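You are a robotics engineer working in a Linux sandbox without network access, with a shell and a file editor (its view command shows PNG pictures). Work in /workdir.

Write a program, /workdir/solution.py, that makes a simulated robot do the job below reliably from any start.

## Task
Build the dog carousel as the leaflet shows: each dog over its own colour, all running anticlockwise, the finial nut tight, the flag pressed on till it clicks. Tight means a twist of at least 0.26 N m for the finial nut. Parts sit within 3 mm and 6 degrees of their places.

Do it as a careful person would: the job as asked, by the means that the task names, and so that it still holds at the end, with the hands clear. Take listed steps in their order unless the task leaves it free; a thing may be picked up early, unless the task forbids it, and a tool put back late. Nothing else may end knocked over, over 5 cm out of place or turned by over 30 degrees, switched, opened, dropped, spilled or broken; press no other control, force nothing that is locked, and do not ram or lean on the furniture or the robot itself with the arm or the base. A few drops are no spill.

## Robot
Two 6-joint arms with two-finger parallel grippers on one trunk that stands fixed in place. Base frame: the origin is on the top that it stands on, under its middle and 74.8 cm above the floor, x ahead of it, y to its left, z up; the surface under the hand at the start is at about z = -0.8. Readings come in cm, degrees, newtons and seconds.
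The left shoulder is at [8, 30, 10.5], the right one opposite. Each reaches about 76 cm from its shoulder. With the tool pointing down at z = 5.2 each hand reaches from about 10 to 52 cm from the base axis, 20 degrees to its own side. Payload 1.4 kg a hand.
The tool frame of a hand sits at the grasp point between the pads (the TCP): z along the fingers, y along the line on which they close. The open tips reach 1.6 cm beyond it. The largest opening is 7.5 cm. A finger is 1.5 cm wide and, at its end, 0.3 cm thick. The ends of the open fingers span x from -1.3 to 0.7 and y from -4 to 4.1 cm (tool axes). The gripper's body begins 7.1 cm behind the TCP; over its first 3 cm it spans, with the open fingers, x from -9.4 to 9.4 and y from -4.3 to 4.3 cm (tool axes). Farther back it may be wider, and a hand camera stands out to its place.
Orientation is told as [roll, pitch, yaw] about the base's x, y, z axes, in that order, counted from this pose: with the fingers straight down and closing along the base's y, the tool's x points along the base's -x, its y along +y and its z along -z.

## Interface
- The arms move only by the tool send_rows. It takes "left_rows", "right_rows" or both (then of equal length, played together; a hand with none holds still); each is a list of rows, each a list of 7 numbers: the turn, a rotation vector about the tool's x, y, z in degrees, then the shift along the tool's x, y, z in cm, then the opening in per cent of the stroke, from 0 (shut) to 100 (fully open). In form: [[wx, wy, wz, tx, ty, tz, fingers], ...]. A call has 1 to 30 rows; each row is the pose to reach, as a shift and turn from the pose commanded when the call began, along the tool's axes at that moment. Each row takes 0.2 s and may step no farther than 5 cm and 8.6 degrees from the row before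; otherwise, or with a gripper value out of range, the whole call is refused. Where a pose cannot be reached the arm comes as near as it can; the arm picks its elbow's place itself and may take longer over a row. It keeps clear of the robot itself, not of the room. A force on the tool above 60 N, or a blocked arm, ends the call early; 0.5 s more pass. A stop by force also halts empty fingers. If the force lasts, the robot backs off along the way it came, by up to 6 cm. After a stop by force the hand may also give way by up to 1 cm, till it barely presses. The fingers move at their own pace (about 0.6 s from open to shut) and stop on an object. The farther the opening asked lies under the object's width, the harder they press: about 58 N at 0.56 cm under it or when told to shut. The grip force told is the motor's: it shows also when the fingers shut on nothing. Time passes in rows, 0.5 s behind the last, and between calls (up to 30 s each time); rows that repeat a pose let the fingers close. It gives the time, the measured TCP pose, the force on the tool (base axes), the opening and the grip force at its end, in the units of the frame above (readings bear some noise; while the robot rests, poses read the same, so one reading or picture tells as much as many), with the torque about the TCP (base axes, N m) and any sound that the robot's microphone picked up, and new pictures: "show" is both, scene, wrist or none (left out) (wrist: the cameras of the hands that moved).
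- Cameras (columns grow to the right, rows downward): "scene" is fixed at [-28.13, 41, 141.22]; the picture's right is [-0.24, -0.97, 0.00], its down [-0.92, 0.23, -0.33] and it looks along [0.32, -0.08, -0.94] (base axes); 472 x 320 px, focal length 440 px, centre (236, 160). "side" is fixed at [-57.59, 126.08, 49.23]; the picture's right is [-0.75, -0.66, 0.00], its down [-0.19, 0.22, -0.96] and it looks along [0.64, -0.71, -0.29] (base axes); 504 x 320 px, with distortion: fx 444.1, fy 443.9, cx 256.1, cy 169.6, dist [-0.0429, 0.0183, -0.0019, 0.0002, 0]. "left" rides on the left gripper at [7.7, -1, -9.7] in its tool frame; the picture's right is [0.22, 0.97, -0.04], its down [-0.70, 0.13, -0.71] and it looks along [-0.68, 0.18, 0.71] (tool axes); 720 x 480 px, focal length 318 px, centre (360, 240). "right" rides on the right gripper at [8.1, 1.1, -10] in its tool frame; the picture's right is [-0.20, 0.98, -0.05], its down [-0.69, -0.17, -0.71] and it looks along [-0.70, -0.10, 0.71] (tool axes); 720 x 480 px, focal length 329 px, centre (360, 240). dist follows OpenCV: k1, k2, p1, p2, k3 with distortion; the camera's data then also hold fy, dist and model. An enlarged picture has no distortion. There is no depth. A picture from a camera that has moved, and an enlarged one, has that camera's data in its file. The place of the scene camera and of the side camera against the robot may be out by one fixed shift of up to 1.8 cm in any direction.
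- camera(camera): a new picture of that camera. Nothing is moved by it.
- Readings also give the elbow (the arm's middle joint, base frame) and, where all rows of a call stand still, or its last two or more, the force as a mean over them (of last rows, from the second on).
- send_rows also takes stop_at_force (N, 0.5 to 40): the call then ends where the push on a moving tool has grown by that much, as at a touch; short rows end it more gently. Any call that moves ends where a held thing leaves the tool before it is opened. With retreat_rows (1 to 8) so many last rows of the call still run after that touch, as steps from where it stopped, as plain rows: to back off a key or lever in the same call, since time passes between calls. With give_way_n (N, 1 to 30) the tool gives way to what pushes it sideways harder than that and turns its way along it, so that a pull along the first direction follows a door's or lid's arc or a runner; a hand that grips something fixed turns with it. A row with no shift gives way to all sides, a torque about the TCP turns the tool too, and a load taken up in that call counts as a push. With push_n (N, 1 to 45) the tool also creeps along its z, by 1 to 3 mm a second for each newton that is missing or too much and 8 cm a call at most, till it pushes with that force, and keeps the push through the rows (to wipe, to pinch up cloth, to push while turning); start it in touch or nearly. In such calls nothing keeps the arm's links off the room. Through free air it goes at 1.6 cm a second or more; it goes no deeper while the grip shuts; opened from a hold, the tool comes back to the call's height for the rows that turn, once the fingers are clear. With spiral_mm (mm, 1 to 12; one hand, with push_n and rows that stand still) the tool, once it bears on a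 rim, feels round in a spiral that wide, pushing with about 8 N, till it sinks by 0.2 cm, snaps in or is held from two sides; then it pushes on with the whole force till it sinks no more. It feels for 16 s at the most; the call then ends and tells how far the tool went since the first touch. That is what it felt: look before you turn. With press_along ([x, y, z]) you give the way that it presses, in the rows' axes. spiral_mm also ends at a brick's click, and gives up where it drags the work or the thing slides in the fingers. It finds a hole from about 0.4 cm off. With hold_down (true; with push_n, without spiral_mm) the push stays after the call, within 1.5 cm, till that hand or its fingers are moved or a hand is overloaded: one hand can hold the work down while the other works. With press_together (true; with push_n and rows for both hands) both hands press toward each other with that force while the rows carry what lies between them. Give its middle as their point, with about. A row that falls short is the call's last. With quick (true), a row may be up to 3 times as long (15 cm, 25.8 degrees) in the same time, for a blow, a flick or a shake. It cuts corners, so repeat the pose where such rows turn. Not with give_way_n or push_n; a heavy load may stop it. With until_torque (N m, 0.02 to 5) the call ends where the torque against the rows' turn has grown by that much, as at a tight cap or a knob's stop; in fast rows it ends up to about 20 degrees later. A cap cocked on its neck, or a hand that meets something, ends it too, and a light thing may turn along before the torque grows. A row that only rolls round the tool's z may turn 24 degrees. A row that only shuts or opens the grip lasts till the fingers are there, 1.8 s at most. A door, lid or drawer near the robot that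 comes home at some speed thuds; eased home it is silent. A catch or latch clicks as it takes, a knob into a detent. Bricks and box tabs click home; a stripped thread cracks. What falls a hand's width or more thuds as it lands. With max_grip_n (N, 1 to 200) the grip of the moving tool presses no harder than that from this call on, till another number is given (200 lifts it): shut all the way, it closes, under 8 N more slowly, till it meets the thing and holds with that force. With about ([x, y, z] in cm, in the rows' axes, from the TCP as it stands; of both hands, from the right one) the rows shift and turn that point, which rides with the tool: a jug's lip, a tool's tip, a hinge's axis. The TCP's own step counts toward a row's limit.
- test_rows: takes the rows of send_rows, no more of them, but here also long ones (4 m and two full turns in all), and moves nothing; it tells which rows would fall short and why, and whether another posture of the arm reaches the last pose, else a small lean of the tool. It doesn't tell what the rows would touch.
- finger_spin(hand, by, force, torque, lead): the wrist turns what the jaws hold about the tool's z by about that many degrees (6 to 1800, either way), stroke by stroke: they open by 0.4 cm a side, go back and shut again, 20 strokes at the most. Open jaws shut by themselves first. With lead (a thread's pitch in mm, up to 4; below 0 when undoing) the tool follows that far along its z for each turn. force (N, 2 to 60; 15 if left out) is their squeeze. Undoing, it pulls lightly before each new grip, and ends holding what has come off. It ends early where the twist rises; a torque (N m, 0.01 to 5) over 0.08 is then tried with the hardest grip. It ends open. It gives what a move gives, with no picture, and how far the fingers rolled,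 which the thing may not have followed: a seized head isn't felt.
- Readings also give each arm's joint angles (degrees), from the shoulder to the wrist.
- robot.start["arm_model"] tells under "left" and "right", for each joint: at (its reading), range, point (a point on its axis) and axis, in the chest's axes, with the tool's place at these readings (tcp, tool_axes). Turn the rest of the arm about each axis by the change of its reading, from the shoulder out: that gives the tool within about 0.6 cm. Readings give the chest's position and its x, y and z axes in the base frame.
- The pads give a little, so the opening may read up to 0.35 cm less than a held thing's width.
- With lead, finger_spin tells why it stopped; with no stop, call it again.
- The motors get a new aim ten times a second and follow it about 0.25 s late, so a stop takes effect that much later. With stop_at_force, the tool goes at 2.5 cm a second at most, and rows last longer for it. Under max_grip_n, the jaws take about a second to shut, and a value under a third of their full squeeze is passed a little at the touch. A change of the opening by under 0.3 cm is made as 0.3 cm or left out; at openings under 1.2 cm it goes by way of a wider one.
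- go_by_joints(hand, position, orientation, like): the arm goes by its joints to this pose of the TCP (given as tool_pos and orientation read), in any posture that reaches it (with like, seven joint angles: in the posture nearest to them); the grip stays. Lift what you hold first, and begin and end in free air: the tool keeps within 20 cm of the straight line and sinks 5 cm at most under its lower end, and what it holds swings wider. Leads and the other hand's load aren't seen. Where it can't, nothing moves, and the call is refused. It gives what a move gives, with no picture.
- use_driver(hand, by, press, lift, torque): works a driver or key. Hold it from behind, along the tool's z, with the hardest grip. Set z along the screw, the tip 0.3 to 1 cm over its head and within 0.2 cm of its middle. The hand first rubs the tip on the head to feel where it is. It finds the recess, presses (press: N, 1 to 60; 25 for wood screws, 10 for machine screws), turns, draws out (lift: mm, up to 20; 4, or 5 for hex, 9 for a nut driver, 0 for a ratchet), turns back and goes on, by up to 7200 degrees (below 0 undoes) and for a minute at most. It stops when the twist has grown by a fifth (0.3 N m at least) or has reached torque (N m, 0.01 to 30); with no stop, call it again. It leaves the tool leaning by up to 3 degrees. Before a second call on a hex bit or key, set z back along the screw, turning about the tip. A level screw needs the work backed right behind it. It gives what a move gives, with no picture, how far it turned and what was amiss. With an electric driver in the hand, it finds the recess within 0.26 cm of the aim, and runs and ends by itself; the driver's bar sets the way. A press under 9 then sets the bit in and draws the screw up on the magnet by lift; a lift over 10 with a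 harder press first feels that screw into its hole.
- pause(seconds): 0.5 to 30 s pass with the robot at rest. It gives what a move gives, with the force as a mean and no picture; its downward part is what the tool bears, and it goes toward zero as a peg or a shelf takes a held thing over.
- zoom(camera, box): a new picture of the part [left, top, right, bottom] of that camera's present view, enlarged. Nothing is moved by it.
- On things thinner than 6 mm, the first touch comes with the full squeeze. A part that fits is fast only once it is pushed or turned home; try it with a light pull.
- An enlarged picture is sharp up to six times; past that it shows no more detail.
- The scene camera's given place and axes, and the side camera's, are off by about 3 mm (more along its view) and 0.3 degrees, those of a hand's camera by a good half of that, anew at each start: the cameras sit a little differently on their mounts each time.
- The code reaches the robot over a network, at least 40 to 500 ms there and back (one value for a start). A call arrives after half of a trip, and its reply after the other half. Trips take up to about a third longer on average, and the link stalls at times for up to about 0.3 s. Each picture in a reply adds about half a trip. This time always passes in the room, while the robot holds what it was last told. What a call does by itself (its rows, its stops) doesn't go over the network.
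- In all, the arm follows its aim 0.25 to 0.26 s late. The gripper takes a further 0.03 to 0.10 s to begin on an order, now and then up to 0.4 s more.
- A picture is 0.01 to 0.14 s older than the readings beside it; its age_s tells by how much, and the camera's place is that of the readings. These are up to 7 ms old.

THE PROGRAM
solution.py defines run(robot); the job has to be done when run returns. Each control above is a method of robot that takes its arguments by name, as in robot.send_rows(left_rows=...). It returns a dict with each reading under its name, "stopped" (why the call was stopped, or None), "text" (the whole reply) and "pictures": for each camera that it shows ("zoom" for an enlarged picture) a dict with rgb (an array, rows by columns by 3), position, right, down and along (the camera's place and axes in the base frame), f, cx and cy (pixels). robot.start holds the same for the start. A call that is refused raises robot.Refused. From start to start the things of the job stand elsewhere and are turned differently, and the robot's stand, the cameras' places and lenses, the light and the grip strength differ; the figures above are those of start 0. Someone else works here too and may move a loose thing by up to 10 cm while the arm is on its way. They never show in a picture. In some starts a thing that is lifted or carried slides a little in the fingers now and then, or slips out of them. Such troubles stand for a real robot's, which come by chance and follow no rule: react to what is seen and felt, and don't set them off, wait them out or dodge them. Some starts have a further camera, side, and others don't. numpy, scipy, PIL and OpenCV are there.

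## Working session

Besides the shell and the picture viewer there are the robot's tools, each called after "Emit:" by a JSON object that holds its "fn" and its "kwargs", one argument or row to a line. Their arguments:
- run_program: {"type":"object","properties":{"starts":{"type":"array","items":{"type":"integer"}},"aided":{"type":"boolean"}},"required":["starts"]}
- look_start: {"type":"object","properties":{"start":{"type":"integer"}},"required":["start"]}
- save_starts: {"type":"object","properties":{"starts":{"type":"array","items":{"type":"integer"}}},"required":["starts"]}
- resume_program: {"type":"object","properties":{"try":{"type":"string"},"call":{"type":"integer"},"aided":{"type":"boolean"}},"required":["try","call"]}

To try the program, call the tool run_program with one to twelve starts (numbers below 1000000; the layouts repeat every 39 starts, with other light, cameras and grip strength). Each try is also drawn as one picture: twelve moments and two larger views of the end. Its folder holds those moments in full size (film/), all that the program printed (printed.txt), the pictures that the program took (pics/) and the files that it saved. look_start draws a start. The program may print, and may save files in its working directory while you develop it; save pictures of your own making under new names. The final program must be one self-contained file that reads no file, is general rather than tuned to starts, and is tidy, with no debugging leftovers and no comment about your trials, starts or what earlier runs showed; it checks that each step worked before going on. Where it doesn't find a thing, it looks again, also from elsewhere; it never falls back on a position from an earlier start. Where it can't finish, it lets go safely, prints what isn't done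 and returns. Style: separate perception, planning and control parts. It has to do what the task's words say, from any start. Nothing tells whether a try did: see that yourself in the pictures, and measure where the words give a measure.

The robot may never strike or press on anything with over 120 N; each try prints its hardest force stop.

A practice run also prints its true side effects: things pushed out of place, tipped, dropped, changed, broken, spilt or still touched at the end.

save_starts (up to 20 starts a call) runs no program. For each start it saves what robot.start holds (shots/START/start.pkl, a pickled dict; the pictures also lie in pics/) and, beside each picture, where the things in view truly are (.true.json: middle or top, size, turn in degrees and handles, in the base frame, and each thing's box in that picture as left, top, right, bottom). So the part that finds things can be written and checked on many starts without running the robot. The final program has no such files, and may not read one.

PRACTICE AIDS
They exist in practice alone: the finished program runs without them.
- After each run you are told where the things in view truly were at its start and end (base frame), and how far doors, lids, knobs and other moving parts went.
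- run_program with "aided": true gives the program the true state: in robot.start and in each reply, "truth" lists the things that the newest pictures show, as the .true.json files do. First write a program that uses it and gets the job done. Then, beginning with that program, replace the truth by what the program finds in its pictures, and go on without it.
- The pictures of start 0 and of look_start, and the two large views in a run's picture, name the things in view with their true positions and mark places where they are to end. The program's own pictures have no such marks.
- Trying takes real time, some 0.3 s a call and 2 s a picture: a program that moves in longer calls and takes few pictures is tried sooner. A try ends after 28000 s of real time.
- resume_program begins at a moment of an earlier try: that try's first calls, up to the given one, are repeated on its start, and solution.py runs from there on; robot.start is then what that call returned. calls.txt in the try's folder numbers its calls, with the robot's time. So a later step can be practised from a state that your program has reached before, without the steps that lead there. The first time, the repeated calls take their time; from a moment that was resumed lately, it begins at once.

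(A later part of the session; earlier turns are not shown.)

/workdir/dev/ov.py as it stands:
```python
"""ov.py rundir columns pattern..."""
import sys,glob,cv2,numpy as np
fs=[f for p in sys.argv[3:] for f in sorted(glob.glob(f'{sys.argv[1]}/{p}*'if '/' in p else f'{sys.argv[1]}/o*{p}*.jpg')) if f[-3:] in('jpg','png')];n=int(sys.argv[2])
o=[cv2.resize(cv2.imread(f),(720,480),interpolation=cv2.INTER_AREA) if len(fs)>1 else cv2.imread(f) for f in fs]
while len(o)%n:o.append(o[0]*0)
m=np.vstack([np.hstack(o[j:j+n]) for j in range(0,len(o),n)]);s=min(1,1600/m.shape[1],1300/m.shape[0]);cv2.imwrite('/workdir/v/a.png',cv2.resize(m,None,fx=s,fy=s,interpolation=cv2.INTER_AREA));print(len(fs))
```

```bash
cd /workdir && cat src/p_build.py
```

```text
# ======================================================================================
# Control: the job
# ======================================================================================

NOMINAL_TABLE = 0.4
PATIENCE = 12  # attempts for one part
GRIP_FORCE = {"ceiling": 40, "roof": 40, "nut": 45, "flag": 60, "column": 30}
ENTRY = {  # how deep a part creeps at first, and from what depth on its pin or hole holds it
    "foot": (1.8, 1.3), "column": (1.8, 1.3), "pole": (1.4, 0.9), "ceiling": (2.8, 2.3), "roof": (2.8, 2.3),
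    "nut": (1.1, 0.35), "flag": (1.0, 0.45), **dict.fromkeys(DOGS, (1.2, 0.8)),
}
HARDEST_GRIP = 200
RUNNING_FORCE, TIGHTENING_FORCES, CLICK_FORCES = 9, (16, 22, 10), (8, 14, 20, 27, 34)  # newtons down the mast
SWAY = 0.17
SNUG_TORQUE, ENOUGH_TORQUE, TIGHT_TORQUE = 0.15, 0.3, 0.38
ASKEW = 3.5
SWINGS, NUT_TURNS = (120, 100, 80, 50), 10


class Builder:
    def __init__(self, robot):
        self.arms = [Arm(robot, name) for name in ("left", "right")]
        self.world = World(NOMINAL_TABLE)
        self.eyes = Eyes(robot, self.world, self.arms)
        self.planner = Planner(self.world, self.arms)
        self.mover = Mover(self.world, self.planner, self.arms)
        self.scout = Scout(self.world, self.eyes, self.mover)
        self.move, self.twist = None, 0.0

    def build(self):
        self.scout.survey()
        for end in ("ceiling", None):
            self.assemble(end)
            self.trim()

    def assemble(self, end):
        """Mounts part after part. A step that does not work out is planned afresh from what is seen then."""
        attempts = collections.Counter()
        while (part := self.planner.next_part()) and part.kind != end:
            attempts[part] += 1
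            if attempts[part] > PATIENCE:
                raise Trouble(f"the {part.name} could not be mounted")
            with self.trying(part):
                self.advance(part)

    def trim(self):
        """Turns those dogs straight that have gone askew on their poles."""
        dogs = [self.world.built(colour)[0] for colour in DOGS]
        for rounds_left in range(4, -1, -1):
            with self.trying(self.world.deck):
                for dog in dogs:
                    dog.sure = True
                self.scout.audit(dogs)
                for dog in 3 * dogs:
                    if self.askew(dog, ASKEW) and (move := self.planner.straightening(dog)):
                        with self.trying(dog):
                            self.straighten(dog, self.choose(dog, move))
                if rounds_left and self.world.built("nut") and any(self.askew(dog, ASKEW + 1) for dog in dogs):
                    self.swivel(*self.world.built("nut"))
                elif all(dog.known() and dog.sure for dog in dogs):
                    return

    def askew(self, part, limit):
        return part.kind in DOGS and part.done and part.known() and abs(self.world.skew(part)) > limit

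    @contextlib.contextmanager
    def trying(self, part):
        try:
            yield
        except Trouble as trouble:
            print(f"Trying again: {trouble}")
            self.recover(part)

    def advance(self, part):
        """Takes the next step with a part."""
        world = self.world
        if not self.scout.confirm() or world.unsettled or not (part.known() and world.deck.known()):
            world.unsettled = False
            self.scout.seek(part)
        elif part.parent is world.deck:
            {"nut": self.tighten, "flag": self.click}.get(part.kind, self.accept)(part)
            part.done = True
        else:
            held = [replace(self.move, hold=part.frame, cost=0.0)] if part.holder() else None
            move = self.choose(part, self.planner.move(part, held))
            if move.push is not None:
                self.shove(part, move)
                return
            if not held:
                self.take(part, move)
            (self.seat if move.final else self.lay)(part, move)

    def choose(self, part, move):
        if move is None:
            part.sure = False
            raise Trouble(f"the hands have no way to handle the {part.name}")
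        self.move = move
        return move

    def recover(self, part):
        """Frees the hands after a step has failed, and takes note of the move and of what has slipped out."""
        if self.move and not self.world.unsettled:
            tool = self.move.target @ inverse(self.move.hold) if part.holder() else self.move.tool
            part.failures.append((self.move.arm, tool))
        for arm in self.arms:
            with contextlib.suppress(Trouble):
                if part.parent is arm and not arm.holds(self.move.width):
                    self.dropped(part)
                if arm.opening == 0 and not self.world.on(arm) and self.move.push is None:
                    arm.open(self.move.width + LOOSEN_BY)
                self.mover.withdraw(arm)

    def dropped(self, part):
        """A part that slips out over its place may have fallen into it; elsewhere it has to be sought."""
        if self.world.deck.known() and norm((part.where() - self.world.seat(part))[:2, 3]) < 1.0:
            self.world.mount(part)
            part.sure = False
        else:
            part.lose()

    def retire(self):
        """Sets down what is still in a hand, and takes both hands away."""
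        for arm in self.arms:
            with contextlib.suppress(Trouble):
                for part in self.world.on(arm):
                    self.lay(part, self.choose(part, self.planner.relay(part, [replace(self.move, hold=part.frame)])))
        for arm in 2 * self.arms:
            with contextlib.suppress(Trouble):
                self.mover.park(arm)

    def undone(self):
        """What is left of the job."""
        return ([f"mounting the {part.name}" for part in self.world.parts if not part.done]
                + [f"turning the {part.name} straight" for part in self.world.parts if self.askew(part, 6.0)]
                + ["getting the finial nut tight"] * bool(self.twist < ENOUGH_TORQUE))

    def pictures(self, arm, watcher, *parts):
        return [self.eyes.hand(arm)] + ([self.eyes.hand(watcher, self.world.outline(*parts))] if watcher else [])

    def approach(self, part, move):
        """Brings the ready hand high over a part."""
        arm = move.arm
        self.mover.make_room(arm, arm.kinematics.joints(move.tool))
        arm.open((move.width + OPEN_BY) * (move.push is None))
        tools = [shifted(backed(move.tool, APPROACH), height * UP) for height in range(5)]
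        room = np.minimum.accumulate(self.mover.space(arm).tool_clearance(tools, 1.0))
        self.mover.travel(arm, arm.kinematics.joints(tools[(room > room[0] - 0.1).sum() - 1]))

    def aim(self, part, move, watcher=None):
        """Corrects the move's tool pose by a look at the part."""
        seen = self.eyes.locate(part, self.pictures(move.arm, watcher, part.parent or part, part))
        if seen is None:
            raise Trouble(f"the {part.name} is not where it was")
        if is_round(part.kind, seen):
            seen = seen @ spin(bearing((move.tool @ move.hold)[:3, 0]) - bearing(seen[:3, 0]))
        distance, angle = gap(seen, move.tool @ move.hold)
        if distance > 1.5 or angle > 15:
            raise Trouble(f"the {part.name} has moved")
        move.tool = seen @ inverse(move.hold)

    def descend(self, part, move, watcher=None):
        self.aim(part, move, watcher)
        move.arm.settle(backed(move.tool, APPROACH), 0.5, pace=1.5, tries=2)
        move.arm.settle(backed(move.tool, 1.6), 0.15, tries=3)
        self.aim(part, move, watcher)
        move.arm.settle(backed(move.tool, 0.35), 0.1, tries=2)

    def grasp(self, part, move, force=None):
        move.arm.settle(move.tool, 0.07, tries=4)
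        move.arm.shut(force or GRIP_FORCE.get(part.kind, 22))
        if not move.arm.holds(move.width):
            part.sure = False
            raise Trouble(f"the fingers missed the {part.name}")

    def take(self, part, move):
        arm = move.arm
        self.approach(part, move)
        if not self.scout.undisturbed():
            self.world.unsettled = True
            raise Trouble("something has been moved")
        self.descend(part, move)
        self.grasp(part, move)
        part.frame, part.parent, part.sure = move.hold, arm, True
        arm.settle(shifted(arm.where(), LIFT * UP), tries=1)
        self.mover.withdraw(arm)

    def shove(self, part, move):
        """Pushes a part along the table, to be sought and taken anew."""
        self.approach(part, move)
        self.descend(part, move)
        move.arm.settle(move.tool, 0.1)
        for far in np.linspace(0, STAND_OFF + SHOVE, 5)[1:]:
            move.arm.settle(shifted(move.tool, far * unit(move.push)), pace=0.4, tries=1)
        part.put(shifted(part.where(), move.push))
        part.lose()
        move.arm.line(shifted(move.arm.where(), APPROACH * UP - STAND_OFF * unit(move.push)))

    def lay(self, part, move):
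        """Sets a part down on the table, to be taken anew."""
        arm, tool = move.arm, move.target @ inverse(part.frame)
        self.mover.travel(arm, arm.kinematics.joints(shifted(tool, LIFT * UP)))
        arm.settle(shifted(tool, 0.8 * UP), 0.15)
        arm.lower(tool, 0.2)
        arm.open(move.width + LOOSEN_BY)
        frame = part.where()
        part.sure = frame[2, 2] > 0.9
        part.put(levelled(frame, self.world.table) if part.sure else move.target)
        arm.line(shifted(arm.where(), (LIFT + 1) * UP))

    def sight(self, part, move, watcher, doubt):
        """The tool pose with which the held part just meets its pin or hole, and the way up from there."""
        world, carrier = self.world, self.world.carrier(part.kind)
        pictures = self.pictures(move.arm, watcher, part, carrier)
        for picture in pictures[1:]:
            self.eyes.register(picture, ARM_ERROR)
        to_arm = self.eyes.measure(part, pictures, doubt)
        if to_arm is None:
            self.eyes.find_in_hand(part, pictures)
            to_arm = self.eyes.measure(part, pictures, 4.0)
        if to_arm is None:
            world.unsettled, carrier.sure = not self.scout.undisturbed(), False
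            raise Trouble(f"the {part.name} is not seen over its place")
        distance, angle = gap(part.frame, move.hold)
        if distance > 1.0 or angle > 7:
            raise Trouble(f"the {part.name} has shifted in the fingers")
        seat = world.seat(part)
        if part.kind not in DOGS:
            seat = pose(seat[:3, 3], levelled(inverse(to_arm) @ part.where(), 0)[:3, :3])
        if carrier is not world.deck:
            seat = carrier.where() @ spin(bearing(seat[:3, 0]) - bearing(carrier.where()[:3, 0]))
            seat = seat @ pose((LEVELS[part.kind][0] - LEVELS[carrier.kind][0]) * world.scale * UP)
        entry = to_arm @ seat @ pose(world.stroke(part.kind) * UP)
        return entry @ inverse(part.frame), entry[:3, 2]

    def seat(self, part, move):
        """Threads the held part onto its pin or into its hole, watched by both hand cameras."""
        world, arm, stroke = self.world, move.arm, self.world.stroke(part.kind)
        tool, (creep, held_from) = move.target @ inverse(part.frame), ENTRY[part.kind]
        tools = [shifted(tool, height * UP) for height in (stroke + HOVER, move.drop)]
        tools += clockwise(tool, move.target[:3, 3], [FIRST_TURN] * (part.kind == "nut"))
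        postures, mouth, eyes = arm.kinematics.solve(tools)[0], UP * DOG_BELLY * (part.kind in DOGS), []
        self.mover.travel(arm, postures[0])
        for attempt in range(6):
            if attempt % 3 == 0:
                marks = world.outline(part, world.carrier(part.kind))
                watcher = self.mover.watcher(arm, place(move.target, mouth + (stroke + 0.3) * UP), marks, postures, eyes)
                eyes += [watcher.eye()] if watcher else []
                entry, up = self.sight(part, move, watcher, 1.5)
                arm.settle(shifted(entry, 0.6 * up), 0.1, place(part.frame, mouth))
            entry, up = self.sight(part, move, watcher, 1.0)
            entry = shifted(entry, 0.1 * (attempt % 3 > 0) * heading(135 * attempt))
            arm.settle(shifted(entry, 0.35 * up), 0.08, place(part.frame, mouth))
            depth = creep - arm.lower(shifted(entry, -creep * up))
            if 0.45 < depth < held_from:
                depth = creep - arm.lower(shifted(entry, -creep * up), give=0.8)
            if depth > held_from:
                break
            arm.settle(shifted(entry, 0.6 * up), tries=1)
        else:
            raise Trouble(f"the {part.name} does not go into its place")
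        if part.kind == "nut":
            self.screw(part, arm, FIRST_TURN)
        elif part.kind != "flag":
            arm.lower(shifted(entry, (move.drop - stroke - 0.3 * (move.drop == 0)) * up), 0.5)
        arm.open(move.width + LOOSEN_BY)
        world.mount(part, max(stroke - depth, 0.25) * (part.kind in ("nut", "flag")))
        arm.line(backed(arm.where(), APPROACH) if part.kind == "flag" else shifted(entry, max(HOVER, 4.5 - stroke) * up), 1.5)
        self.verify(part, arm, watcher)
        part.done = part.kind == "flag" and arm.clicked

    def verify(self, part, arm, watcher):
        """Makes sure that a part is on its pin or in its hole."""
        if self.eyes.locate(part, self.pictures(arm, watcher, part, self.world.deck), 0.2) is None:
            raise Trouble(f"the {part.name} is not seen in its place")

    def accept(self, part):
        """A part that has stuck on its way down has to be taken off and put on anew."""
        if self.world.height(part) > 0.27:
            part.put(part.where())
            raise Trouble(f"the {part.name} has not slid home")

    def engage(self, part, move, swing=0.0):
        """Brings the fingers to a mounted part. Gives the arm that watches."""
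        middle = place(part.where(), middle_of(part.kind))
        postures = move.arm.kinematics.solve(clockwise(move.tool, middle, [0, swing / 2, swing]))[0]
        marks = self.world.outline(part, *([self.world.deck] if part.kind in DOGS else self.world.built("roof")))
        self.approach(part, move)
        watcher = self.mover.watcher(move.arm, middle, marks, [move.arm.joints, *postures])
        if watcher is None:
            self.mover.make_room(move.arm, postures)
        self.descend(part, move, watcher)
        return watcher

    def straighten(self, dog, move):
        """Turns a dog on its pole with the fingertips, by small steps and a look after each."""
        arm, sense, reach = move.arm, np.sign(self.world.skew(dog)), STAND_OFF - 0.2
        watcher = self.engage(dog, move)
        arm.settle(move.tool, 0.1)
        while (left := sense * self.world.skew(dog)) > 1.3 and reach < STAND_OFF + norm(move.push) + 0.5:
            reach += np.clip(0.015 * left, 0.07, 0.25)
            arm.settle(shifted(move.tool, reach * unit(move.push)), 0.08, tries=2)
            self.verify(dog, arm, watcher)
        arm.line(move.tool)
        arm.line(backed(move.tool, APPROACH))

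    def swivel(self, nut):
        """Turns the whole carousel by its tight nut, so that other dogs come within reach."""
        move, swing = self.planner.turning(nut, SWINGS, 1)
        self.engage(nut, self.choose(nut, move), swing)
        self.grasp(nut, move)
        arm, deck = move.arm, self.world.deck
        arm.follow(arm.kinematics.solve(clockwise(move.tool, nut.where()[:3, 3], np.linspace(0, swing, 15)))[0], 1.5)
        deck.put(deck.where() @ spin(twist(arm.where(), move.tool)[2]))
        arm.open(move.width + OPEN_BY)
        arm.line(backed(arm.where(), APPROACH))
        self.mover.withdraw(arm)

    def screw(self, nut, arm, swing):
        """Runs the held nut down, pressing so that the deck stays put. Tells whether it has met resistance."""
        angles = [0, 1, 2.5, 6, *np.linspace(12, swing - 7, int(swing / 8) - 1), swing - 2, swing]
        tools = clockwise(arm.where(), nut.where()[:3, 3], angles)
        arm.press(tools[:3], RUNNING_FORCE * np.array([0.5, 1, 1]))
        if arm.twist() < SNUG_TORQUE and arm.press(tools[3:], RUNNING_FORCE, until_torque=SNUG_TORQUE):
            return True
        snug = arm.twist() > SNUG_TORQUE
        arm.ease(RUNNING_FORCE)
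        return snug

    def wrench(self, nut, arm, swing, force):
        """Turns the held nut on by small steps until it is tight or something slips. Gives the twist that it bore."""
        start, axis, angle, twists = arm.where(), nut.where()[:3, 3], 0.0, [0.0] * 3
        arm.press([start] * 4, np.linspace(0, force, 5)[1:])
        while angle < swing and np.mean(twists[-3:]) < TIGHT_TORQUE and min(twists[-12:]) < SNUG_TORQUE:
            angle += np.clip(7 * (TIGHT_TORQUE - twists[-1]), 0.5, 2.5)
            if arm.press(clockwise(start, axis, [angle]), force):
                raise Trouble(f"the {arm.name} arm was stopped")
            twists.append(arm.twist())
        arm.ease(force)
        return max(np.mean(twists[-count:]) - 0.04 / count for count in (3, 6, 10))

    def tighten(self, nut):
        """Runs the nut down stroke by stroke, then tightens it."""
        move, swing = self.planner.turning(nut, SWINGS, TIGHTENING_FORCES[0])
        watcher = self.engage(nut, self.choose(nut, move), swing)
        arm, forces, snug = move.arm, list(2 * TIGHTENING_FORCES), False
        for _ in range(int(NUT_TURNS * 360 / swing) + len(forces)):
            self.grasp(nut, move, snug and HARDEST_GRIP)
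            if snug:
                self.twist = self.wrench(nut, arm, swing, forces[0])
                snug = self.twist > SNUG_TORQUE
                del forces[:int(snug)]
            else:
                snug = self.screw(nut, arm, swing)
            arm.open(move.width + OPEN_BY)
            if self.twist > ENOUGH_TORQUE or not forces:
                break
            turned = -twist(arm.where(), move.tool)[2]
            self.mover.go(arm, arm.kinematics.solve(clockwise(move.tool, nut.where()[:3, 3], np.linspace(turned, 0, 15)))[0])
            self.aim(nut, move, watcher)
        else:
            raise Trouble("the finial nut does not get tight")
        arm.line(backed(arm.where(), 3.0))
        self.verify(nut, arm, watcher)
        if self.world.height(nut) > 0.35:
            self.twist = 0.0
            raise Trouble("the finial nut is stiff before it is down")

    def push(self, arm):
        """Presses down ever harder till something clicks, swaying the force so that a cocked cap rights itself."""
        start, arm.clicked = arm.where(), False
        ways = np.array([min(k, 20 - k, 3) / 3 * SWAY * heading(30 * k) - UP for k in range(1, 21)])
        for before, force in zip((0, *CLICK_FORCES), CLICK_FORCES):
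            stopped = arm.press([start] * 4, np.linspace(before, force, 5)[1:])
            slipped = start[2, 3] - arm.where()[2, 3] > 1.1 + 0.03 * force
            if stopped or not (arm.clicked or slipped) and arm.press([start] * len(ways), force, ways):
                return
            if arm.clicked or slipped:
                break
        arm.ease(force)

    def click(self, flag):
        """Sets the fingertips on the cap of the flag that sits loose on its peg, and presses it home."""
        moves = (self.planner.turning(flag, [0], force)[0] for force in CLICK_FORCES[:0:-1])
        move = self.choose(flag, next(filter(None, moves), None))
        arm = move.arm
        watcher = self.engage(flag, move)
        tips, cap = place(move.tool, FINGER_TIPS), place(move.tool @ move.hold, CAP_HEIGHT * self.world.scale * UP)
        tool = shifted(move.tool, cap - np.average(tips, 0, np.exp(5 * (cap[2] - tips[:, 2]))))
        arm.settle(shifted(tool, 0.45 * UP), 0.07)
        arm.open(move.width)
        arm.lower(tool)
        self.push(arm)
        arm.open(move.width + OPEN_BY)
        arm.line(shifted(arm.where(), APPROACH * UP))
        if not arm.clicked:
            self.verify(flag, arm, watcher)
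            raise Trouble("the flag has not clicked")


def run(robot):
    builder = Builder(robot)
    try:
        builder.build()
    except (Trouble, robot.Refused) as trouble:
        print(f"Giving up: {trouble}")
    builder.retire()
    undone = builder.undone()
    print("Not done: " + ", ".join(undone) if undone else "The carousel is built.")
```

```bash
cd /workdir && cat src/c_vision.py
```

```text
# ======================================================================================
# Perception: taking pictures and measuring with them
# ======================================================================================

SEARCH_ORDER = ("deck", "ceiling", "roof", "column", "rack", "foot", *DOGS, "nut", "flag", "pole")
ARM_ERROR = np.array([0.3, 0.3, 0.3, 0.2, 0.2, 0.2])
VIEW_ERROR = np.array([0.4, 0.4, 1.0, 0.5, 0.5, 0.5])
ARM_BLUR = 2.5  # by so much an arm that is not calibrated may hide more than its readings say
GRIP_PLAY = np.array([1.0, 2.0, 1.0, 0.12, 0.08, 0.12])
GRIP_SLIDE = np.array([3.0, 12.0, 3.0, 0.7, 0.15, 0.7])
SEAT_PLAY = {"pole": [1.5, 1.5, 0, 0.04, 0.04, 0.1], "flag": [3, 3, 10, 0.04, 0.04, 0.2],
             **dict.fromkeys(DOGS, [2, 2, 6, 0.12, 0.12, 0.2])}
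SNUG = [0.3, 0.3, 0, 0.03, 0.03, 0.2]
SEEN, CLEARLY_SEEN = 0.33, 0.7  # shares of the edges of a thing that are found in a picture


class Calibration:
    """Kalman filter for what an arm's readings leave out: joint offsets, base shift, camera shift, survey scale."""

    def __init__(self, arm, pivot, scale_spread):
        self.arm, self.pivot, self.state = arm, pivot, np.zeros(13)
        self.covariance = np.diag([1, 1, 1, 4, 3, 4.5, 1.5, 1.5, 1, 0.17, 0.17, 0.17, scale_spread]) ** 2

    def _tool(self, state, joints):
        tool = shifted(self.arm.nominal.forward(joints + state[:6]) @ pose(state[9:12]), state[6:9])
        return shifted(tool, state[12] * (tool[:3, 3] - self.pivot))

    def expected(self, joints):
        """The tool pose that the hand camera should tell, and its derivative by the state."""
        tool = self._tool(self.state, joints)
        return tool, np.stack([twist(self._tool(self.state + e, joints), tool) * 1e3 for e in np.eye(13) / 1e3], 1)

    def doubt(self, slope):
        return slope @ self.covariance @ slope.T + np.diag(ARM_ERROR ** 2)

    def update(self, joints, seen, information):
        tool, slope = self.expected(joints)
        gain = self.covariance @ slope.T @ np.linalg.inv(self.doubt(slope) + np.linalg.inv(information + 1e-3 * np.eye(6)))
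        self.state = self.state + gain @ twist(seen, tool)
        self.covariance = self.covariance - gain @ slope @ self.covariance
        self.arm.kinematics.offsets = self.state[:6]
        self.arm.kinematics.base = self.arm.nominal.base + self.state[6:9]


class Eyes:
    def __init__(self, robot, world, arms):
        self.robot, self.world, self.arms = robot, world, arms
        self.cameras = robot.start["pictures"]
        scene = self.cameras["scene"]
        self.overhead = Picture.told(scene)
        self.palettes = {"scene": Palette.from_whites(scene["rgb"]), **{arm.name: Palette() for arm in arms}}
        self.table_colours = {arm.name: np.zeros((0, 3)) for arm in arms}
        self.album = []

    def scene(self, earlier=None):
        """A sharp picture from the scene camera and the mask of what the arms hide; earlier fills that in."""
        whole = self.robot.camera(camera="scene")["pictures"]["scene"]
        height, width = np.array(whole["rgb"].shape[:2]) / 3
        tiles = [self._zoom("scene", [x * width, y * height, (x + 1) * width, (y + 1) * height])
                 for x in range(3) for y in range(3)]
        picture = Picture(stitched(whole, tiles, 3), self.palettes["scene"], self.overhead)
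        hidden = covered(picture, np.vstack([arm.spheres(ARM_BLUR) for arm in self.arms]))
        if earlier:
            other, other_hidden = earlier
            both, fill = ~hidden & ~other_hidden, hidden & ~other_hidden
            picture.rgb[fill] = other.rgb[fill] * np.median((picture.rgb[both] + 1) / (other.rgb[both] + 1), 0)
            hidden &= other_hidden
        return picture, hidden

    def hand(self, arm, around=None):
        """A picture from a hand camera, enlarged to show just the given points."""
        tool = arm.where()
        if around is None:
            data = self.robot.camera(camera=arm.name)["pictures"][arm.name]
        else:
            data = self._enlarged(arm.name, tool @ arm.lens, around)
        screen = np.vstack([other.screen() for other in self.arms])
        return Picture(data, self.palettes[arm.name], tool @ arm.lens, [Link(tool[:3, 3], ARM_ERROR)], screen)

    def glance(self, parts):
        """A picture from the scene camera, enlarged to show just these things."""
        data = self._enlarged("scene", self.overhead, self.world.outline(*parts))
        screen = np.vstack([arm.screen(1.5) for arm in self.arms])
        link = Link(parts[0].where()[:3, 3], [0.1, 0.1, 0.1, 0.15, 0.15, 0])
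        return Picture(data, self.palettes["scene"], self.overhead, [link], screen)

    def _enlarged(self, camera, frame, points):
        whole, local = self.cameras[camera], place(inverse(frame), points)
        centre = np.array([whole["cx"], whole["cy"]], float)
        flat = np.clip(whole["f"] * local[:, :2] / np.maximum(local[:, 2:], 0.1) / centre, -1, 1)
        half = np.clip(np.ptp(flat, axis=0).max() / 2 + 0.03, 1 / 6, 0.99)
        middle = 1 + np.clip((flat.min(0) + flat.max(0)) / 2, half - 1, 1 - half)
        return self._zoom(camera, [*(middle - half) * centre, *(middle + half) * centre])

    def _zoom(self, camera, box):
        return self.robot.zoom(camera=camera, box=[float(v) for v in box])["pictures"]["zoom"]

    def figures(self, links):
        """Figures of all known parts. links maps parts and arms to their links; what they move is fitted."""
        return {part: Figure(part.kind, part.where(), self.world.scale, links.get(part.parent, []) + links.get(part, []),
                             part in links or part.parent in links)
                for part in self.world.all() if part.known()}

    def lay_out(self, picture, hidden):
        """Finds the deck, the table's colour, the leaflets, the loose parts and what else lies about."""
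        world = self.world
        deck = Search(picture, world.table, (5, -40), (65, 85), hidden).deck(world.scale, 0.03)
        if deck is None:
            return False
        world.deck.put(deck.now())
        world.resize(deck.size())
        middle = deck.now()[:3, 3]
        before = middle + [r * heading(a) for r in range(9, 24, 2) for a in range(90, 271, 6)]
        colours = picture.sample(picture.project(before)[0][None])[0]
        picture.palette.table = np.median(colours[np.argsort(hue_of(colours)[1])[len(colours) // 4:]], 0)
        search = self.search(picture, hidden)
        world.fixtures, unseen = search.leaflets(middle)
        self.find(search)
        world.clutter = [search.clutter(), *unseen]
        world.area = cv2.convexHull(np.float32([part.where()[:2, 3] + 4 * heading(a)[:2]
                                                for part in world.things() for a in range(0, 360, 45)]))[:, 0]
        return True

    def search(self, picture, hidden=None):
        middle = self.world.deck.where()[:2, 3] if self.world.area is None else self.world.area.mean(0)
        if hidden is None:
            hidden = covered(picture, np.vstack([arm.screen(0) for arm in self.arms]))
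        search = Search(picture, self.world.table, middle - [55, 60], middle + [35, 60], hidden)
        search.walls = self.world.fixtures
        return search

    def find(self, search):
        """Looks for the things whose places are unknown: on the table, and on the deck if they were over it."""
        world = self.world
        search.take(self.figures({}).values())
        for part in [part for kind in SEARCH_ORDER for part in world.all(kind) if part.frame is None]:
            if part is world.deck:
                figure = self._find_deck(search)
            elif part is world.rack:
                holes = [pole.frame[:3, 3] / world.scale for pole in world.on(part)]
                figure = holes and search.rack(world.scale, np.array(holes))
            else:
                fell = part.last is not None and part.last[2, 3] > world.table + DECK_TOP
                levels = world.table + world.scale * np.array([0, DECK_TOP][:1 + fell])
                figure = next(filter(None, (search.part(part.kind, world.scale, level, part.mistaken, part.last)
                                            for level in levels)), None)
            if figure:
                part.put(figure.now())
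                search.take(f for f in self.figures({part: []}).values() if f.fitted)

    def _find_deck(self, search):
        world = self.world
        lids = world.built("roof") or world.built("ceiling")
        if not lids:
            return search.deck(world.scale, 0)
        lid = search.part(lids[0].kind, world.scale, world.table + lids[0].frame[2, 3])
        return lid and Figure("deck", pose([*lid.now()[:2, 3], world.table], world.deck.last[:3, :3]), world.scale)

    def check(self, picture, parts):
        """Forgets the places of those things that a picture should show but does not. Tells whether all are there."""
        gone = False
        for part in [part for part in parts if part is not self.world.rack or self.world.on(part)]:
            figures = self.figures({part: [sliding(part.kind, part.where(), self.world.scale, 2, 0.2)]}).values()
            fit = Fit([picture], list(figures))
            fit.set_state(0 * fit.state())
            fit.refine((4, 2.5))
            if sum(figure.expected for figure in figures) > 25 and support_of(figures) < 0.6 * SEEN:
                part.lose()
                gone = True
        return not gone

    def calibrate(self, calibration):
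        """Takes one look with a hand camera at the known things, and learns from it where the hand truly is."""
        arm = calibration.arm
        tool, slope = calibration.expected(arm.joints)
        picture = self.hand(arm)
        picture.frame, picture.links = tool @ arm.lens, [Link(tool[:3, 3], np.linalg.cholesky(1.5 * calibration.doubt(slope)))]
        self._balance(arm, picture)
        figures = list(self.figures({part: [] for part in self.world.on(None) if part is not self.world.rack}).values())
        Fit([picture], figures).explore(5, 1500).refine((10, 6, 4))
        tool, loose = moved(tool, picture.links), 10 * ARM_ERROR
        picture.rest([Link(tool[:3, 3], loose)])
        fit = Fit([picture], figures).refine((4, 3, 2.5))
        but_one = sorted(figures, key=lambda figure: figure.expected - figure.found)[:-1]
        if not any(sum(figure.found for figure in some) >= 80 and support_of(some) > least
                   for some, least in ((figures, 0.5), (but_one, CLEARLY_SEEN))):
            return False
        calibration.update(arm.joints, moved(tool, picture.links), fit.information / np.outer(loose, loose))
        picture.rest([])
        self.album.append(picture)
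        return True

    def _balance(self, arm, picture):
        """Sets a hand camera's colour balance so that the table looks as it does to the scene camera."""
        clutter, table = self.world.clutter[0], self.palettes["scene"].table
        pixels, depth = picture.project(clutter.plan.point(np.argwhere(clutter.apart > 3)[::7], self.world.table))
        raw = picture.sample(pixels[None])[0][picture.shows(pixels) & (depth > 3)] / picture.palette.gain
        raw = raw[(raw.max(1) > 0.55 * picture.level) & (raw.max(1) < 250)]
        seen = self.table_colours[arm.name] = np.vstack([self.table_colours[arm.name], raw / raw.sum(1, keepdims=True)])
        if len(seen) > 20:
            palette = self.palettes[arm.name] = Palette(table / np.median(seen, 0), table)
            picture.rgb, picture.palette = picture.rgb * palette.gain / picture.palette.gain, palette

    def adopt(self, calibration):
        """Takes over the camera shift and the true scale that a calibration has found."""
        factor, pivot = 1 / (1 + calibration.state[12]), calibration.pivot

        def true(frame):
            return shifted(frame, (factor - 1) * (frame[:3, 3] - pivot))

        calibration.arm.lens = shifted(calibration.arm.lens, calibration.state[9:12])
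        self.overhead = true(self.overhead)
        self.world.resize(self.world.scale * factor)
        for item in self.album + [part for part in self.world.on(None) if part.known()]:
            item.frame = true(item.frame)

    def review(self):
        """Makes the loose parts' poses exact with the pictures of the calibration, which show them from many sides."""
        for part in self.world.on(None):
            views = [(p, *p.project(part.where()[:3, 3])) for p in self.album if part.known()]
            near = sorted((view for view in views if view[0].shows(view[1], 25) and view[2] > 5), key=lambda v: v[2])
            if near:
                self.identify(part, [view[0] for view in near[:5]])
        self.album = []

    def identify(self, part, pictures):
        """Settles from near views whether a thing on the table is the part, and how it lies."""
        frame, scale = part.where(), self.world.scale
        guesses = self._headings(part)
        support = self._refit(part, guesses, pictures, 0.25)
        if part in self.world.parts and (support < 0.55 or frame[2, 2] < 0.95):
            spot = pictures[0].project(place(frame, middle_of(part.kind) * scale))[0]
            on_deck = self.world.outline(part)[:, 2].min() > self.world.table + DECK_TOP / 2
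            level = self.world.table + on_deck * DECK_TOP * scale
            guesses = [part.where()] + [g for _, g in self.search(pictures[0]).guesses(part.kind, scale, [spot], level)[:4]]
            support = self._refit(part, guesses, pictures, 0.25)
        part.sure = support > SEEN

    def locate(self, part, pictures, doubt=0.4):
        """The pose of a part in terms of the arm that took the first picture, or None if it is not where it was."""
        base = part.parent or part
        if self._refit(base, [base.where()], pictures, doubt) < SEEN:
            base.lose()
            return None
        if part.parent and not self.inspect(part, pictures):
            part.sure = False
            return None
        return inverse(pictures[0].links[0].motion()) @ part.where()

    def inspect(self, part, pictures, guesses=()):
        """Measures how a part sits on the deck or in the rack. Tells whether it was seen."""
        def links(frame):
            return {part.parent: [], part: [Link(frame[:3, 3], SEAT_PLAY.get(part.kind, SNUG))]}

        support, figures = self._fit(part, [part.where(), *guesses], pictures, links, 1)
        if support > SEEN:
            part.put(figures[part].now(), part.parent)
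        return support > SEEN

    def orient(self, dogs, pictures):
        """Finds by the colours of the mounted dogs whether the deck has turned far."""
        deck, angles, score = self.world.deck, np.arange(-180, 180, 3), 0.0
        for dog, picture in itertools.product(dogs, pictures):
            body = place(dog.frame, np.linspace([-1.5, 0, 1.5], [1.5, 0, 1.5], 9) * self.world.scale)
            pixels = picture.project(np.array([place(deck.where() @ spin(angle), body) for angle in angles]))[0]
            like = picture.palette.likeness(PAINT[dog.kind], *picture.colours(picture.sample(pixels)))
            score = score + (like * picture.shows(pixels)).mean(1) ** 2
        deck.put(deck.where() @ spin(angles[score.argmax()] * (abs(angles[score.argmax()]) > 6)))

    def register(self, picture, spread):
        """Corrects a picture's camera pose by the deck, leaving it this spread. Tells whether it shows the deck."""
        deck, pivot = self.world.deck, picture.links[0].pivot
        picture.links = [Link(deck.where()[:3, 3], VIEW_ERROR)]
        shown = self._fit(deck, [deck.where()], [picture], lambda _: {deck: []}, 5)[0] > SEEN
        picture.frame, picture.links = picture.now() if shown else picture.frame, [Link(pivot, spread)]
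        return shown

    def measure(self, part, pictures, doubt):
        """Fits the held part and the deck together. Gives the motion from there to the arm's terms, or None."""
        world, arm, carrier = self.world, part.parent, self.world.carrier(part.kind)

        def links(_):
            return {carrier: [Link(carrier.where()[:3, 3], SEAT_PLAY.get(carrier.kind, SNUG))], arm: pictures[0].links,
                    world.deck: [sliding("deck", world.deck.where(), world.scale, 1.5 * doubt, 0.15 * doubt)],
                    part: [Link.along(arm.where() @ pose(PAD), doubt * GRIP_PLAY)]}

        support, figures = self._fit(part, self._headings(part)[:1 + (doubt > 1)], pictures, links, 3)
        whole = support_of([figures[thing] for thing in [world.deck, *world.built()]])
        if min(support, whole, 1.5 * figures[carrier].support()) < SEEN:
            return None
        to_arm = inverse(pictures[0].links[0].motion())
        part.put(to_arm @ figures[part].now(), arm)
        for thing in (world.deck, carrier):
            thing.put(figures[thing].now(), thing.parent)
        return to_arm

    def find_in_hand(self, part, pictures):
        """Fits by itself a held part that may have slid far in the fingers."""
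        arm = part.parent

        def links(_):
            return {arm: pictures[0].links, part: [Link.along(arm.where() @ pose(PAD), GRIP_SLIDE)]}

        support, figures = self._fit(part, self._headings(part), pictures, links, 5)
        if support > SEEN:
            part.put(inverse(pictures[0].links[0].motion()) @ figures[part].now(), arm)

    def _headings(self, part):
        """The part's pose, and for a dog also the pose with head and tail exchanged."""
        middle = middle_of(part.kind) * self.world.scale
        return [part.where()] + [part.where() @ turned_about(np.eye(4), middle, 180 * UP)] * (part.kind in DOGS)

    def _refit(self, part, guesses, pictures, doubt):
        """Fits a thing on the table anew. Gives the share of its edges that were found."""
        def links(frame):
            angle = 50 * doubt / max(SHAPES[part.kind][0][0].bound, 2.5)
            return {part: [sliding(part.kind, frame, self.world.scale, angle, doubt)]}

        support, figures = self._fit(part, guesses, pictures, links, 3)
        if support > SEEN:
            part.put(figures[part].now())
        return support

    def _fit(self, part, guesses, pictures, links, rounds):
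        """Fits a part from several guesses of its pose. Gives the support and the figures of the best fit.

        Where the fit is poor it is tried anew without a search, then with one for the part alone, then with its hand.
        """
        results, frame = [], part.frame
        retries = [(guesses[0], 0, depth) for depth in range(1 + bool(part.parent) + bool(part.holder()))]
        for guess, roaming, depth in [(guess, rounds, 0) for guess in guesses] + retries:
            if not roaming and max(result[0] for result in results) > CLEARLY_SEEN:
                break
            part.put(guess, part.parent)
            figures = self.figures(links(guess))
            fit = Fit(pictures, list(figures.values()))
            fit.set_state(0 * fit.state())
            fit.explore(roaming, 500).refine()
            if depth:
                fit.explore(4, 500 * depth, figures[part].links[-depth:]).refine()
            support = support_of([figures[thing] for thing in [part] + self.world.on(part)])
            results.append((support - 0.05 * (guess is not guesses[0]), figures, fit, fit.state()))
        support, figures, fit, state = max(results, key=lambda result: result[0])
        fit.set_state(state)
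        part.frame = frame
        return support, figures
```

```bash
cd /workdir && cat src/o_scout.py src/e_world.py
```

```text
# ======================================================================================
# Control: looking round
# ======================================================================================

class Scout:
    """Moves the cameras so as to learn, and to keep track of, where everything is."""

    def __init__(self, world, eyes, mover):
        self.world, self.eyes, self.mover, self.arms = world, eyes, mover, mover.arms
        self.eyes_on = collections.defaultdict(list)  # for each part, the places from which it has been looked at
        self.random = np.random.default_rng(0)

    def survey(self):
        """Finds the kit, and calibrates both arms against it."""
        for arm in self.arms:
            self.mover.rise(arm)
            arm.open(SLIM)
        if not any(self.eyes.lay_out(*list(self.overviews())[-1]) for _ in range(2)):
            raise Trouble("the deck is not in sight")
        for arm, scale_spread in zip(self.mover.planner.nearest(self.world.deck.where()), (0.007, 0)):
            self.calibrate(arm, scale_spread)
            if not self.undisturbed():
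                self.eyes.find(self.eyes.search(*list(self.overviews())[-1]))
            if not self.world.deck.known():
                raise Trouble("the deck has gone out of sight")
        self.eyes.review()

    def overviews(self):
        """Ever fuller pictures from the scene camera: each time the arms move off what they have hidden so far."""
        eye, view = self.eyes.overhead[:3, 3], None
        spots = np.insert(np.mgrid[9:56:2.0, -38:76:2.0].reshape(2, -1).T, 2, self.world.table, axis=1)
        for _ in range(3):
            for arm in self.arms:
                self.mover.park(arm, lambda joints: screened(eye, spots, arm.body.balls(joints, arm.width, ARM_BLUR)).sum())
            view = self.eyes.scene(view)
            yield view
            spots = spots[screened(eye, spots, np.vstack([arm.spheres(ARM_BLUR) for arm in self.arms]))]
            if len(spots) < 3:
                break

    def calibrate(self, arm, scale_spread):
        """Looks at the kit from those postures that tell the most about the arm."""
        calibration = Calibration(arm, self.world.deck.where()[:3, 3], scale_spread)
        options = list(tour_postures(arm, self.mover.space(arm), self.world))
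        slopes, looks = [calibration.expected(joints)[1] for joints in options], 0
        for _ in range(min(20, len(options))):
            gains = [np.linalg.slogdet(calibration.doubt(slope))[1] - np.abs(joints - arm.joints).max() / 400
                     for joints, slope in zip(options, slopes)]
            best = int(np.argmax(gains)) if looks else 0
            del slopes[best]
            with contextlib.suppress(Trouble):
                self.mover.travel(arm, options.pop(best), wanted=5.0)
                looks += self.eyes.calibrate(calibration)
            if looks >= 11:
                break
        if looks < 3:
            raise Trouble(f"the {arm.name} hand's camera does not make out the kit")
        self.eyes.adopt(calibration)
        self.mover.park(arm)

    def views(self, part, count):
        """Near pictures of a part, and of what it sits on, from new sides."""
        eyes, marks = self.eyes_on[part.parent or part], self.world.outline(part)
        for _ in range(count):
            arm = self.mover.look(marks, eyes[-2:])
            if arm:
                eyes.append(arm.eye())
                around = self.world.outline(part, part.parent or part)
                yield self.eyes.hand(arm, np.vstack([around + 2 * heading(a) for a in range(0, 360, 90)]))

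    def undisturbed(self):
        """Whether the big things on the table still stand where they stood."""
        big = [part for part in self.world.all("deck", "rack", "column", "ceiling", "roof")
               if part.parent is None and part.known()]
        return self.eyes.check(self.eyes.glance(big), big)

    def confirm(self):
        """Looks closely at all that is in doubt. Tells whether it was what it seemed."""
        doubtful = [part for part in self.world.things() if not part.sure]
        for part in filter(Part.known, doubtful):
            if part.parent:
                part.sure = self.seated(part)
            elif pictures := list(self.views(part, 2)):
                self.eyes.identify(part, pictures)
            if part.known() and not part.sure:
                part.lose()
        return all(part.sure for part in doubtful)

    def seated(self, part):
        """Whether a part is seen from any side on its pin or in its hole, at any height."""
        seat, stroke = part.where(), self.world.stroke(part.kind)
        others = [shifted(seat, height * UP) for height in np.arange(0.8, stroke + 0.4, 0.8)]
        others += [seat @ spin(angle) for angle in range(20, 360, 20) if part.kind in DOGS + ("flag",)]
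        for picture in self.views(part, 3):
            if self.eyes.locate(part, [picture]) is not None:
                return True
            if not part.known() or self.eyes.inspect(part, [picture], others):
                return part.known()
        return False

    def audit(self, dogs):
        """Measures from all sides how the mounted dogs are turned."""
        if not self.world.deck.known():
            self.seek(self.world.deck)
        pictures = [picture for dog in dogs for picture in self.views(dog, 1)]
        if not pictures:
            raise Trouble("the carousel cannot be looked at")
        self.eyes.orient(dogs, pictures)
        if self.eyes.locate(self.world.deck, pictures[-2:], 0.6) is None:
            raise Trouble("the carousel is not where it was")
        pictures = [picture for picture in pictures if self.eyes.register(picture, ARM_ERROR / 3)]
        for dog in dogs:
            near = sorted(pictures, key=lambda picture: unit(picture.frame[:3, 3] - dog.where()[:3, 3]) @ dog.where()[:3, 1])
            if near and not self.eyes.inspect(dog, near[:3], [dog.where() @ spin(angle) for angle in (-14, 14)]):
                self.eyes.inspect(dog, near[:3], [dog.where() @ spin(angle) for angle in range(30, 340, 20)])

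    def seek(self, part):
        """Looks for whatever is missing, in ever new pictures until this part and the deck are found."""
        world = self.world
        for search in self._searches(part):
            for _ in range(3):
                self.eyes.find(search)
                if self.confirm():
                    break
            if part.known() and world.deck.known():
                return
        missing = world.deck if not world.deck.known() else part.parent or part
        missing.mistaken = []
        raise Trouble(f"the {missing.name} is not to be found")

    def _searches(self, part):
        world, eyes = self.world, self.eyes
        for picture, hidden in self.overviews():
            things = [(thing, picture.project(thing.where()[:3, 3])[0]) for thing in world.on(None) if thing.known()]
            eyes.check(picture, [thing for thing, (x, y) in things
                                 if picture.shows(np.array([x, y])) and not hidden[int(y), int(x)]])
            yield eyes.search(picture, hidden)
        low, high = world.area.min(0) - self.random.uniform(0, 14, 2), world.area.max(0) + 15
        spots = list(np.mgrid[low[0]:high[0]:20, low[1]:high[1]:20].reshape(2, -1).T)
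        first = world.area.mean(0) if part.last is None else part.last[:2, 3]
        for spot in sorted([first] + spots, key=lambda spot: norm(spot - first)):
            marks = np.append(spot, world.table + 1) + [12 * heading(a) for a in range(0, 360, 30)]
            arm = self.mover.look(marks, self.eyes_on[part][-1:])
            if arm:
                self.eyes_on[part].append(arm.eye())
                picture = eyes.hand(arm, marks)
                picture.rest([])
                yield eyes.search(picture)


# ======================================================================================
# Planning: what is known about the work
# ======================================================================================

POLE_FOOT = DECK_TOP - 1.5
CEILING_LEVEL = DECK_TOP + FOOT_HEIGHT + COLUMN_HEIGHT - CEILING_SEAT
NUT_LEVEL = CEILING_LEVEL + CEILING_TOP + HUB_TOP
LEVELS = {  # height over the deck's underside when seated, and when just meeting its pin or hole
    "foot": (DECK_TOP, MAST_TOP), "column": (DECK_TOP + FOOT_HEIGHT, MAST_TOP), "pole": (POLE_FOOT, DECK_TOP),
    "ceiling": (CEILING_LEVEL, MAST_TOP), "roof": (CEILING_LEVEL + CEILING_TOP, MAST_TOP),
    "nut": (NUT_LEVEL, MAST_TOP), "flag": (NUT_LEVEL + NUT_SHOULDER, NUT_LEVEL + NUT_TOP),
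    **dict.fromkeys(DOGS, (POLE_FOOT + BEAD_TOP - DOG_BELLY, POLE_FOOT + POLE_LENGTH - DOG_BELLY)),
}
ORDER = ("foot", "column", *["pole"] * 6, "blue", "green", "yellow", "orange", "red", "purple",
         "ceiling", "roof", "nut", "flag")


@dataclass(eq=False)
class Part:
    """A thing of the kit. frame is relative to parent (deck, rack, arm or nothing), and None while unknown."""
    kind: str
    frame: np.ndarray = None
    parent: object = None
    socket: int = None  # of a pole: where on the deck it goes
    sure: bool = False  # a hand camera has seen it where it is
    done: bool = False
    last: np.ndarray = None  # where it was before it went missing
    mistaken: list = field(default_factory=list)  # places of things that were wrongly taken for it
    failures: list = field(default_factory=list)  # arms and tool poses with which it did not work out

    @property
    def name(self):
        return self.kind + " dog" * (self.kind in DOGS)

    def known(self):
        return self.frame is not None and (not isinstance(self.parent, Part) or self.parent.known())

    def holder(self):
        return self.parent.holder() if isinstance(self.parent, Part) else self.parent

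    def where(self):
        return self.frame if self.parent is None else self.parent.where() @ self.frame

    def put(self, frame, parent=None):
        self.frame, self.parent = frame if parent is None else inverse(parent.where()) @ frame, parent

    def lose(self):
        if self.sure or self.parent:
            self.last = self.where()
        else:
            self.mistaken.append(self.where())
        self.frame, self.parent, self.sure, self.done = None, None, False, False


class World:
    def __init__(self, table):
        self.table, self.scale = table, 0.97
        self.deck, self.rack = Part("deck"), Part("rack")
        self.parts = [Part(kind) for kind in ORDER]
        for hole, pole in zip(RACK_HOLES, self.all("pole")):
            pole.frame, pole.parent, pole.sure = pose(hole * self.scale), self.rack, True
        self.fixtures, self.clutter, self.area = [], [], None
        self.unsettled = False  # something has been moved since the last survey

    def all(self, *kinds):
        return [part for part in [self.deck, self.rack] + self.parts if part.kind in kinds or not kinds]

    def on(self, parent):
        return [part for part in self.all() if part.parent is parent]

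    def things(self, without=None):
        """Everything with a known place that no hand holds."""
        return [part for part in self.all() if part.known() and part.holder() is None
                and (without is None or without not in (part, part.parent))]

    def resize(self, scale):
        for pole in self.on(self.rack):
            pole.frame = scaled(pole.frame, scale / self.scale)
        self.scale = scale

    def built(self, kind=None):
        return [part for part in self.on(self.deck) if kind in (None, part.kind)]

    def blocks(self, without=None):
        return self.fixtures + [block for part in self.things(without)
                                for block in blocks_of(part.kind, part.where(), self.scale)]

    def outline(self, *parts):
        """Some 25 points along the edges of each part."""
        return np.vstack([place(part.where(), points[::len(points) // 25 + 1] * self.scale)
                          for part, points in ((part, outline_points(part.kind)) for part in parts)])

    def carrier(self, kind):
        """What a part goes onto: a dog's pole, the flag's nut, or else the deck."""
        pins = self.built("nut") if kind == "flag" else [pole for pole in self.built("pole") if DOGS[pole.socket] == kind]
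        return pins[0] if pins else self.deck

    def seat(self, part):
        """Where a part belongs; dogs look anticlockwise."""
        raised = sum(self.height(nut) for nut in self.built("nut")) if part.kind == "flag" else 0.0
        frame = pose(UP * (LEVELS[part.kind][0] * self.scale + raised))
        socket = DOGS.index(part.kind) if part.kind in DOGS else part.socket
        if socket is not None:
            frame = spin(60 * socket) @ pose([RING * self.scale, 0, 0]) @ spin(90) @ frame
        return self.deck.where() @ frame

    def height(self, part):
        """How far a part is above its seat."""
        return part.where()[2, 3] - self.seat(part)[2, 3]

    def skew(self, part):
        """By how much a part is turned from its seat, anticlockwise."""
        return wrap(bearing(part.where()[:3, 0]) - bearing(self.seat(part)[:3, 0]))

    def mount(self, part, height=0.0):
        """Takes a part to be on its pin or in its hole, turned as it is now."""
        part.put(shifted(self.seat(part), height * UP) @ spin(self.skew(part)), self.deck)

    def stroke(self, kind):
        """How far a part goes down from meeting its pin or hole to its seat."""
        return (LEVELS[kind][1] - LEVELS[kind][0]) * self.scale
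```

```bash
cd /workdir && awk '$1>=476 && $1<=560' m/3/log.txt | cut -c1-230 | head -70; ls m/3 | awk '/^o0(4[7-9]|5[0-4])/' | tr '\n' ' '
```

```text
o0476_ins_pole_0.jpg o0476_ins_pole_1.jpg o0476_ref_deck_0.jpg o0476_ref_deck_1.jpg o0481_ref_blue_0.jpg o0484_ref_blue_0.jpg o0497_mea_blue_0.jpg o0497_mea_blue_1.jpg o0497_reg_deck_0.jpg o0503_mea_blue_0.jpg o0503_mea_blue_1.jpg o0503_reg_deck_0.jpg o0526_ins_blue_0.jpg o0526_ins_blue_1.jpg o0526_ref_deck_0.jpg o0526_ref_deck_1.jpg o0532_ins_blue_0.jpg o0532_ref_deck_0.jpg o0535_ins_blue_0.jpg o0535_ref_deck_0.jpg o0538_ins_blue_0.jpg o0538_ref_deck_0.jpg 
```

```bash
cd /workdir && head -c 600 m/3/log.txt; echo; cat dev/lg; dev/lg m/3 '.' 220 | awk '$1>=476 && $1<=545' | head -70
```

```text
[42 5s c5]   find rack [38.73 71.22  0.4 ]y89 foot [19.47 56.09  0.4 ]y0 column [ 7.16 62.51  0.4 ]y0 blue [33.76 32.45  0.4 ]y101 green [39.48 36.04  0.4 ]y91 yellow [50.94 45.94  0.4 ]y-64 orange [28.16 28.15  0.4 ]y114 red [21.3  47.06  0.4 ]y10 purple [18.81 40.66  0.4 ]y-97 ceiling [51.61 75.11  0.4 ]y0 roof [48.48 28.93  0.4 ]y0 nut [55.13 50.72  0.4 ]y0 flag [28.14 49.42  1.22]y145t90.0
[42 5s c5] layout True scale 0.985 missing [] deck [40.29 53.52  0.4 ]y156
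[44 6s c6] look left True 999 0.96 [-19. -12. 111.  65.  91.  89.] [-0.28 -0.49 -0.53 -2.22 -0.75  0.2  -0.76  1.43  0.88 -0.02 
#!/bin/bash
# lg dir pattern [width]
grep -E -- "${2:-.}" $1/log.txt | grep -E '^\[' | sed -E 's/^\[([0-9]+) [0-9]+s c[0-9]+\]/\1/; s/  +/ /g; s/\[ /[/g; s/ \]/]/g; s/([ \[-])0\./\1./g' | cut -c1-${3:-170}
476 _refit deck .92 n2608 g1 p2 d[. . -.02 .01 . .] hand[. -. -.01]
476 inspect pole .90 n344 g1 p2 d[.02 -.03 . . . .] seat[135.17 .]
476 == ADVANCE pole deck
476 == ADVANCE blue 
476 plan blue [33.77 32.49 .4]y101 left w4.8 lean22 q[-1. -5. 133. 33. 94. 8.] drop4.8 c4.6 
481 _refit blue .97 n77 g1 p1 d[. . .03 -.04 -.02 .] hand[.01 . -.05]
484 _refit blue .96 n106 g1 p1 d[. . .15 -.02 -.01 .] hand[. . -.03]
490 ## grasp blue [-.11 .01 .14]
491 shut 4.7028570174469 None
495 watcher (array([56., 62., 46., -16., 68., -84.]), array([5.19, -33.1 , 6.09]))
497 register deck .96 n904 g1 p1 d[. . . . . .] hand[. -.01 .]
497 measure blue .98 n138 g2 p2 d[.22 -.27 -.04 .12 .07 .03] deck 227/234[-. . .] pole 186/191 hand[-. -.01 -.03]
503 register deck .96 n876 g1 p1 d[. . . . . .] hand[. -.01 .]
503 measure blue .96 n128 g1 p2 d[-.1 .09 .06 . . -.01] deck 239/245[.01 -. .] pole 174/179 hand[-. -. -.01]
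517 lower 8 calls, short .03 F[. . .]
522 lower 5 calls, short .18 F[. . .]
522 ## release blue off .36 high 5.09 tilt .4 yaw -.1
526 _refit deck .90 n1883 g1 p2 d[. . .02 . . .] hand[-. -. -.02]
526 inspect blue .00 n64 g1 p2 d[-.02 . .07 -. . .] seat[.07 .]
526 !! TROUBLE the blue dog is not seen in its place
528 == ADVANCE blue deck
532 _refit deck .88 n1476 g1 p1 d[. . .07 -.01 -. .] hand[. . -.]
532 inspect blue .00 n50 g1 p1 d[-.01 -.01 -.02 -. -. -.] seat[-.02 -.]
532 inspect blue .03 n49 g28 p1 d[.26 -.01 -99.66 -. -.02 -.08] seat[-99.66 -.08]
535 _refit deck .87 n1471 g1 p1 d[. . -.11 . .01 .] hand[-. -. -.04]
535 inspect blue .03 n61 g1 p1 d[.03 -.02 .91 -. -.02 -.] seat[.91 -.]
535 inspect blue .03 n61 g28 p1 d[.03 -.02 .91 -. -.02 -.] seat[.91 -.]
538 _refit deck .80 n985 g1 p1 d[. . .03 -. .01 .] hand[. -. -.04]
538 inspect blue .11 n36 g1 p1 d[.88 -.64 7.86 -.05 -.08 -.02] seat[7.87 -.02]
538 inspect blue .11 n36 g28 p1 d[.88 -.64 7.86 -.05 -.08 -.02] seat[7.87 -.02]
538 !! LOSE blue confirm 
```

```bash
cd /workdir && python3 dev/ov.py m/3 3 o0497_mea_blue_1 o0503_mea_blue_0 o0503_mea_blue_1 o0526_ins_blue_0 o0526_ins_blue_1 o0532_ins_blue_0
```

```text
Traceback (most recent call last):
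  File "/workdir/dev/ov.py", line 6, in <module>
    m=np.vstack([np.hstack(o[j:j+n]) for j in range(0,len(o),n)]);s=min(1,1600/m.shape[1],1300/m.shape[0]);cv2.imwrite('/workdir/v/a.png',cv2.resize(m,None,fx=s,fy=s,interpolation=cv2.INTER_AREA));print(len(fs))
ValueError: need at least one array to concatenate
```

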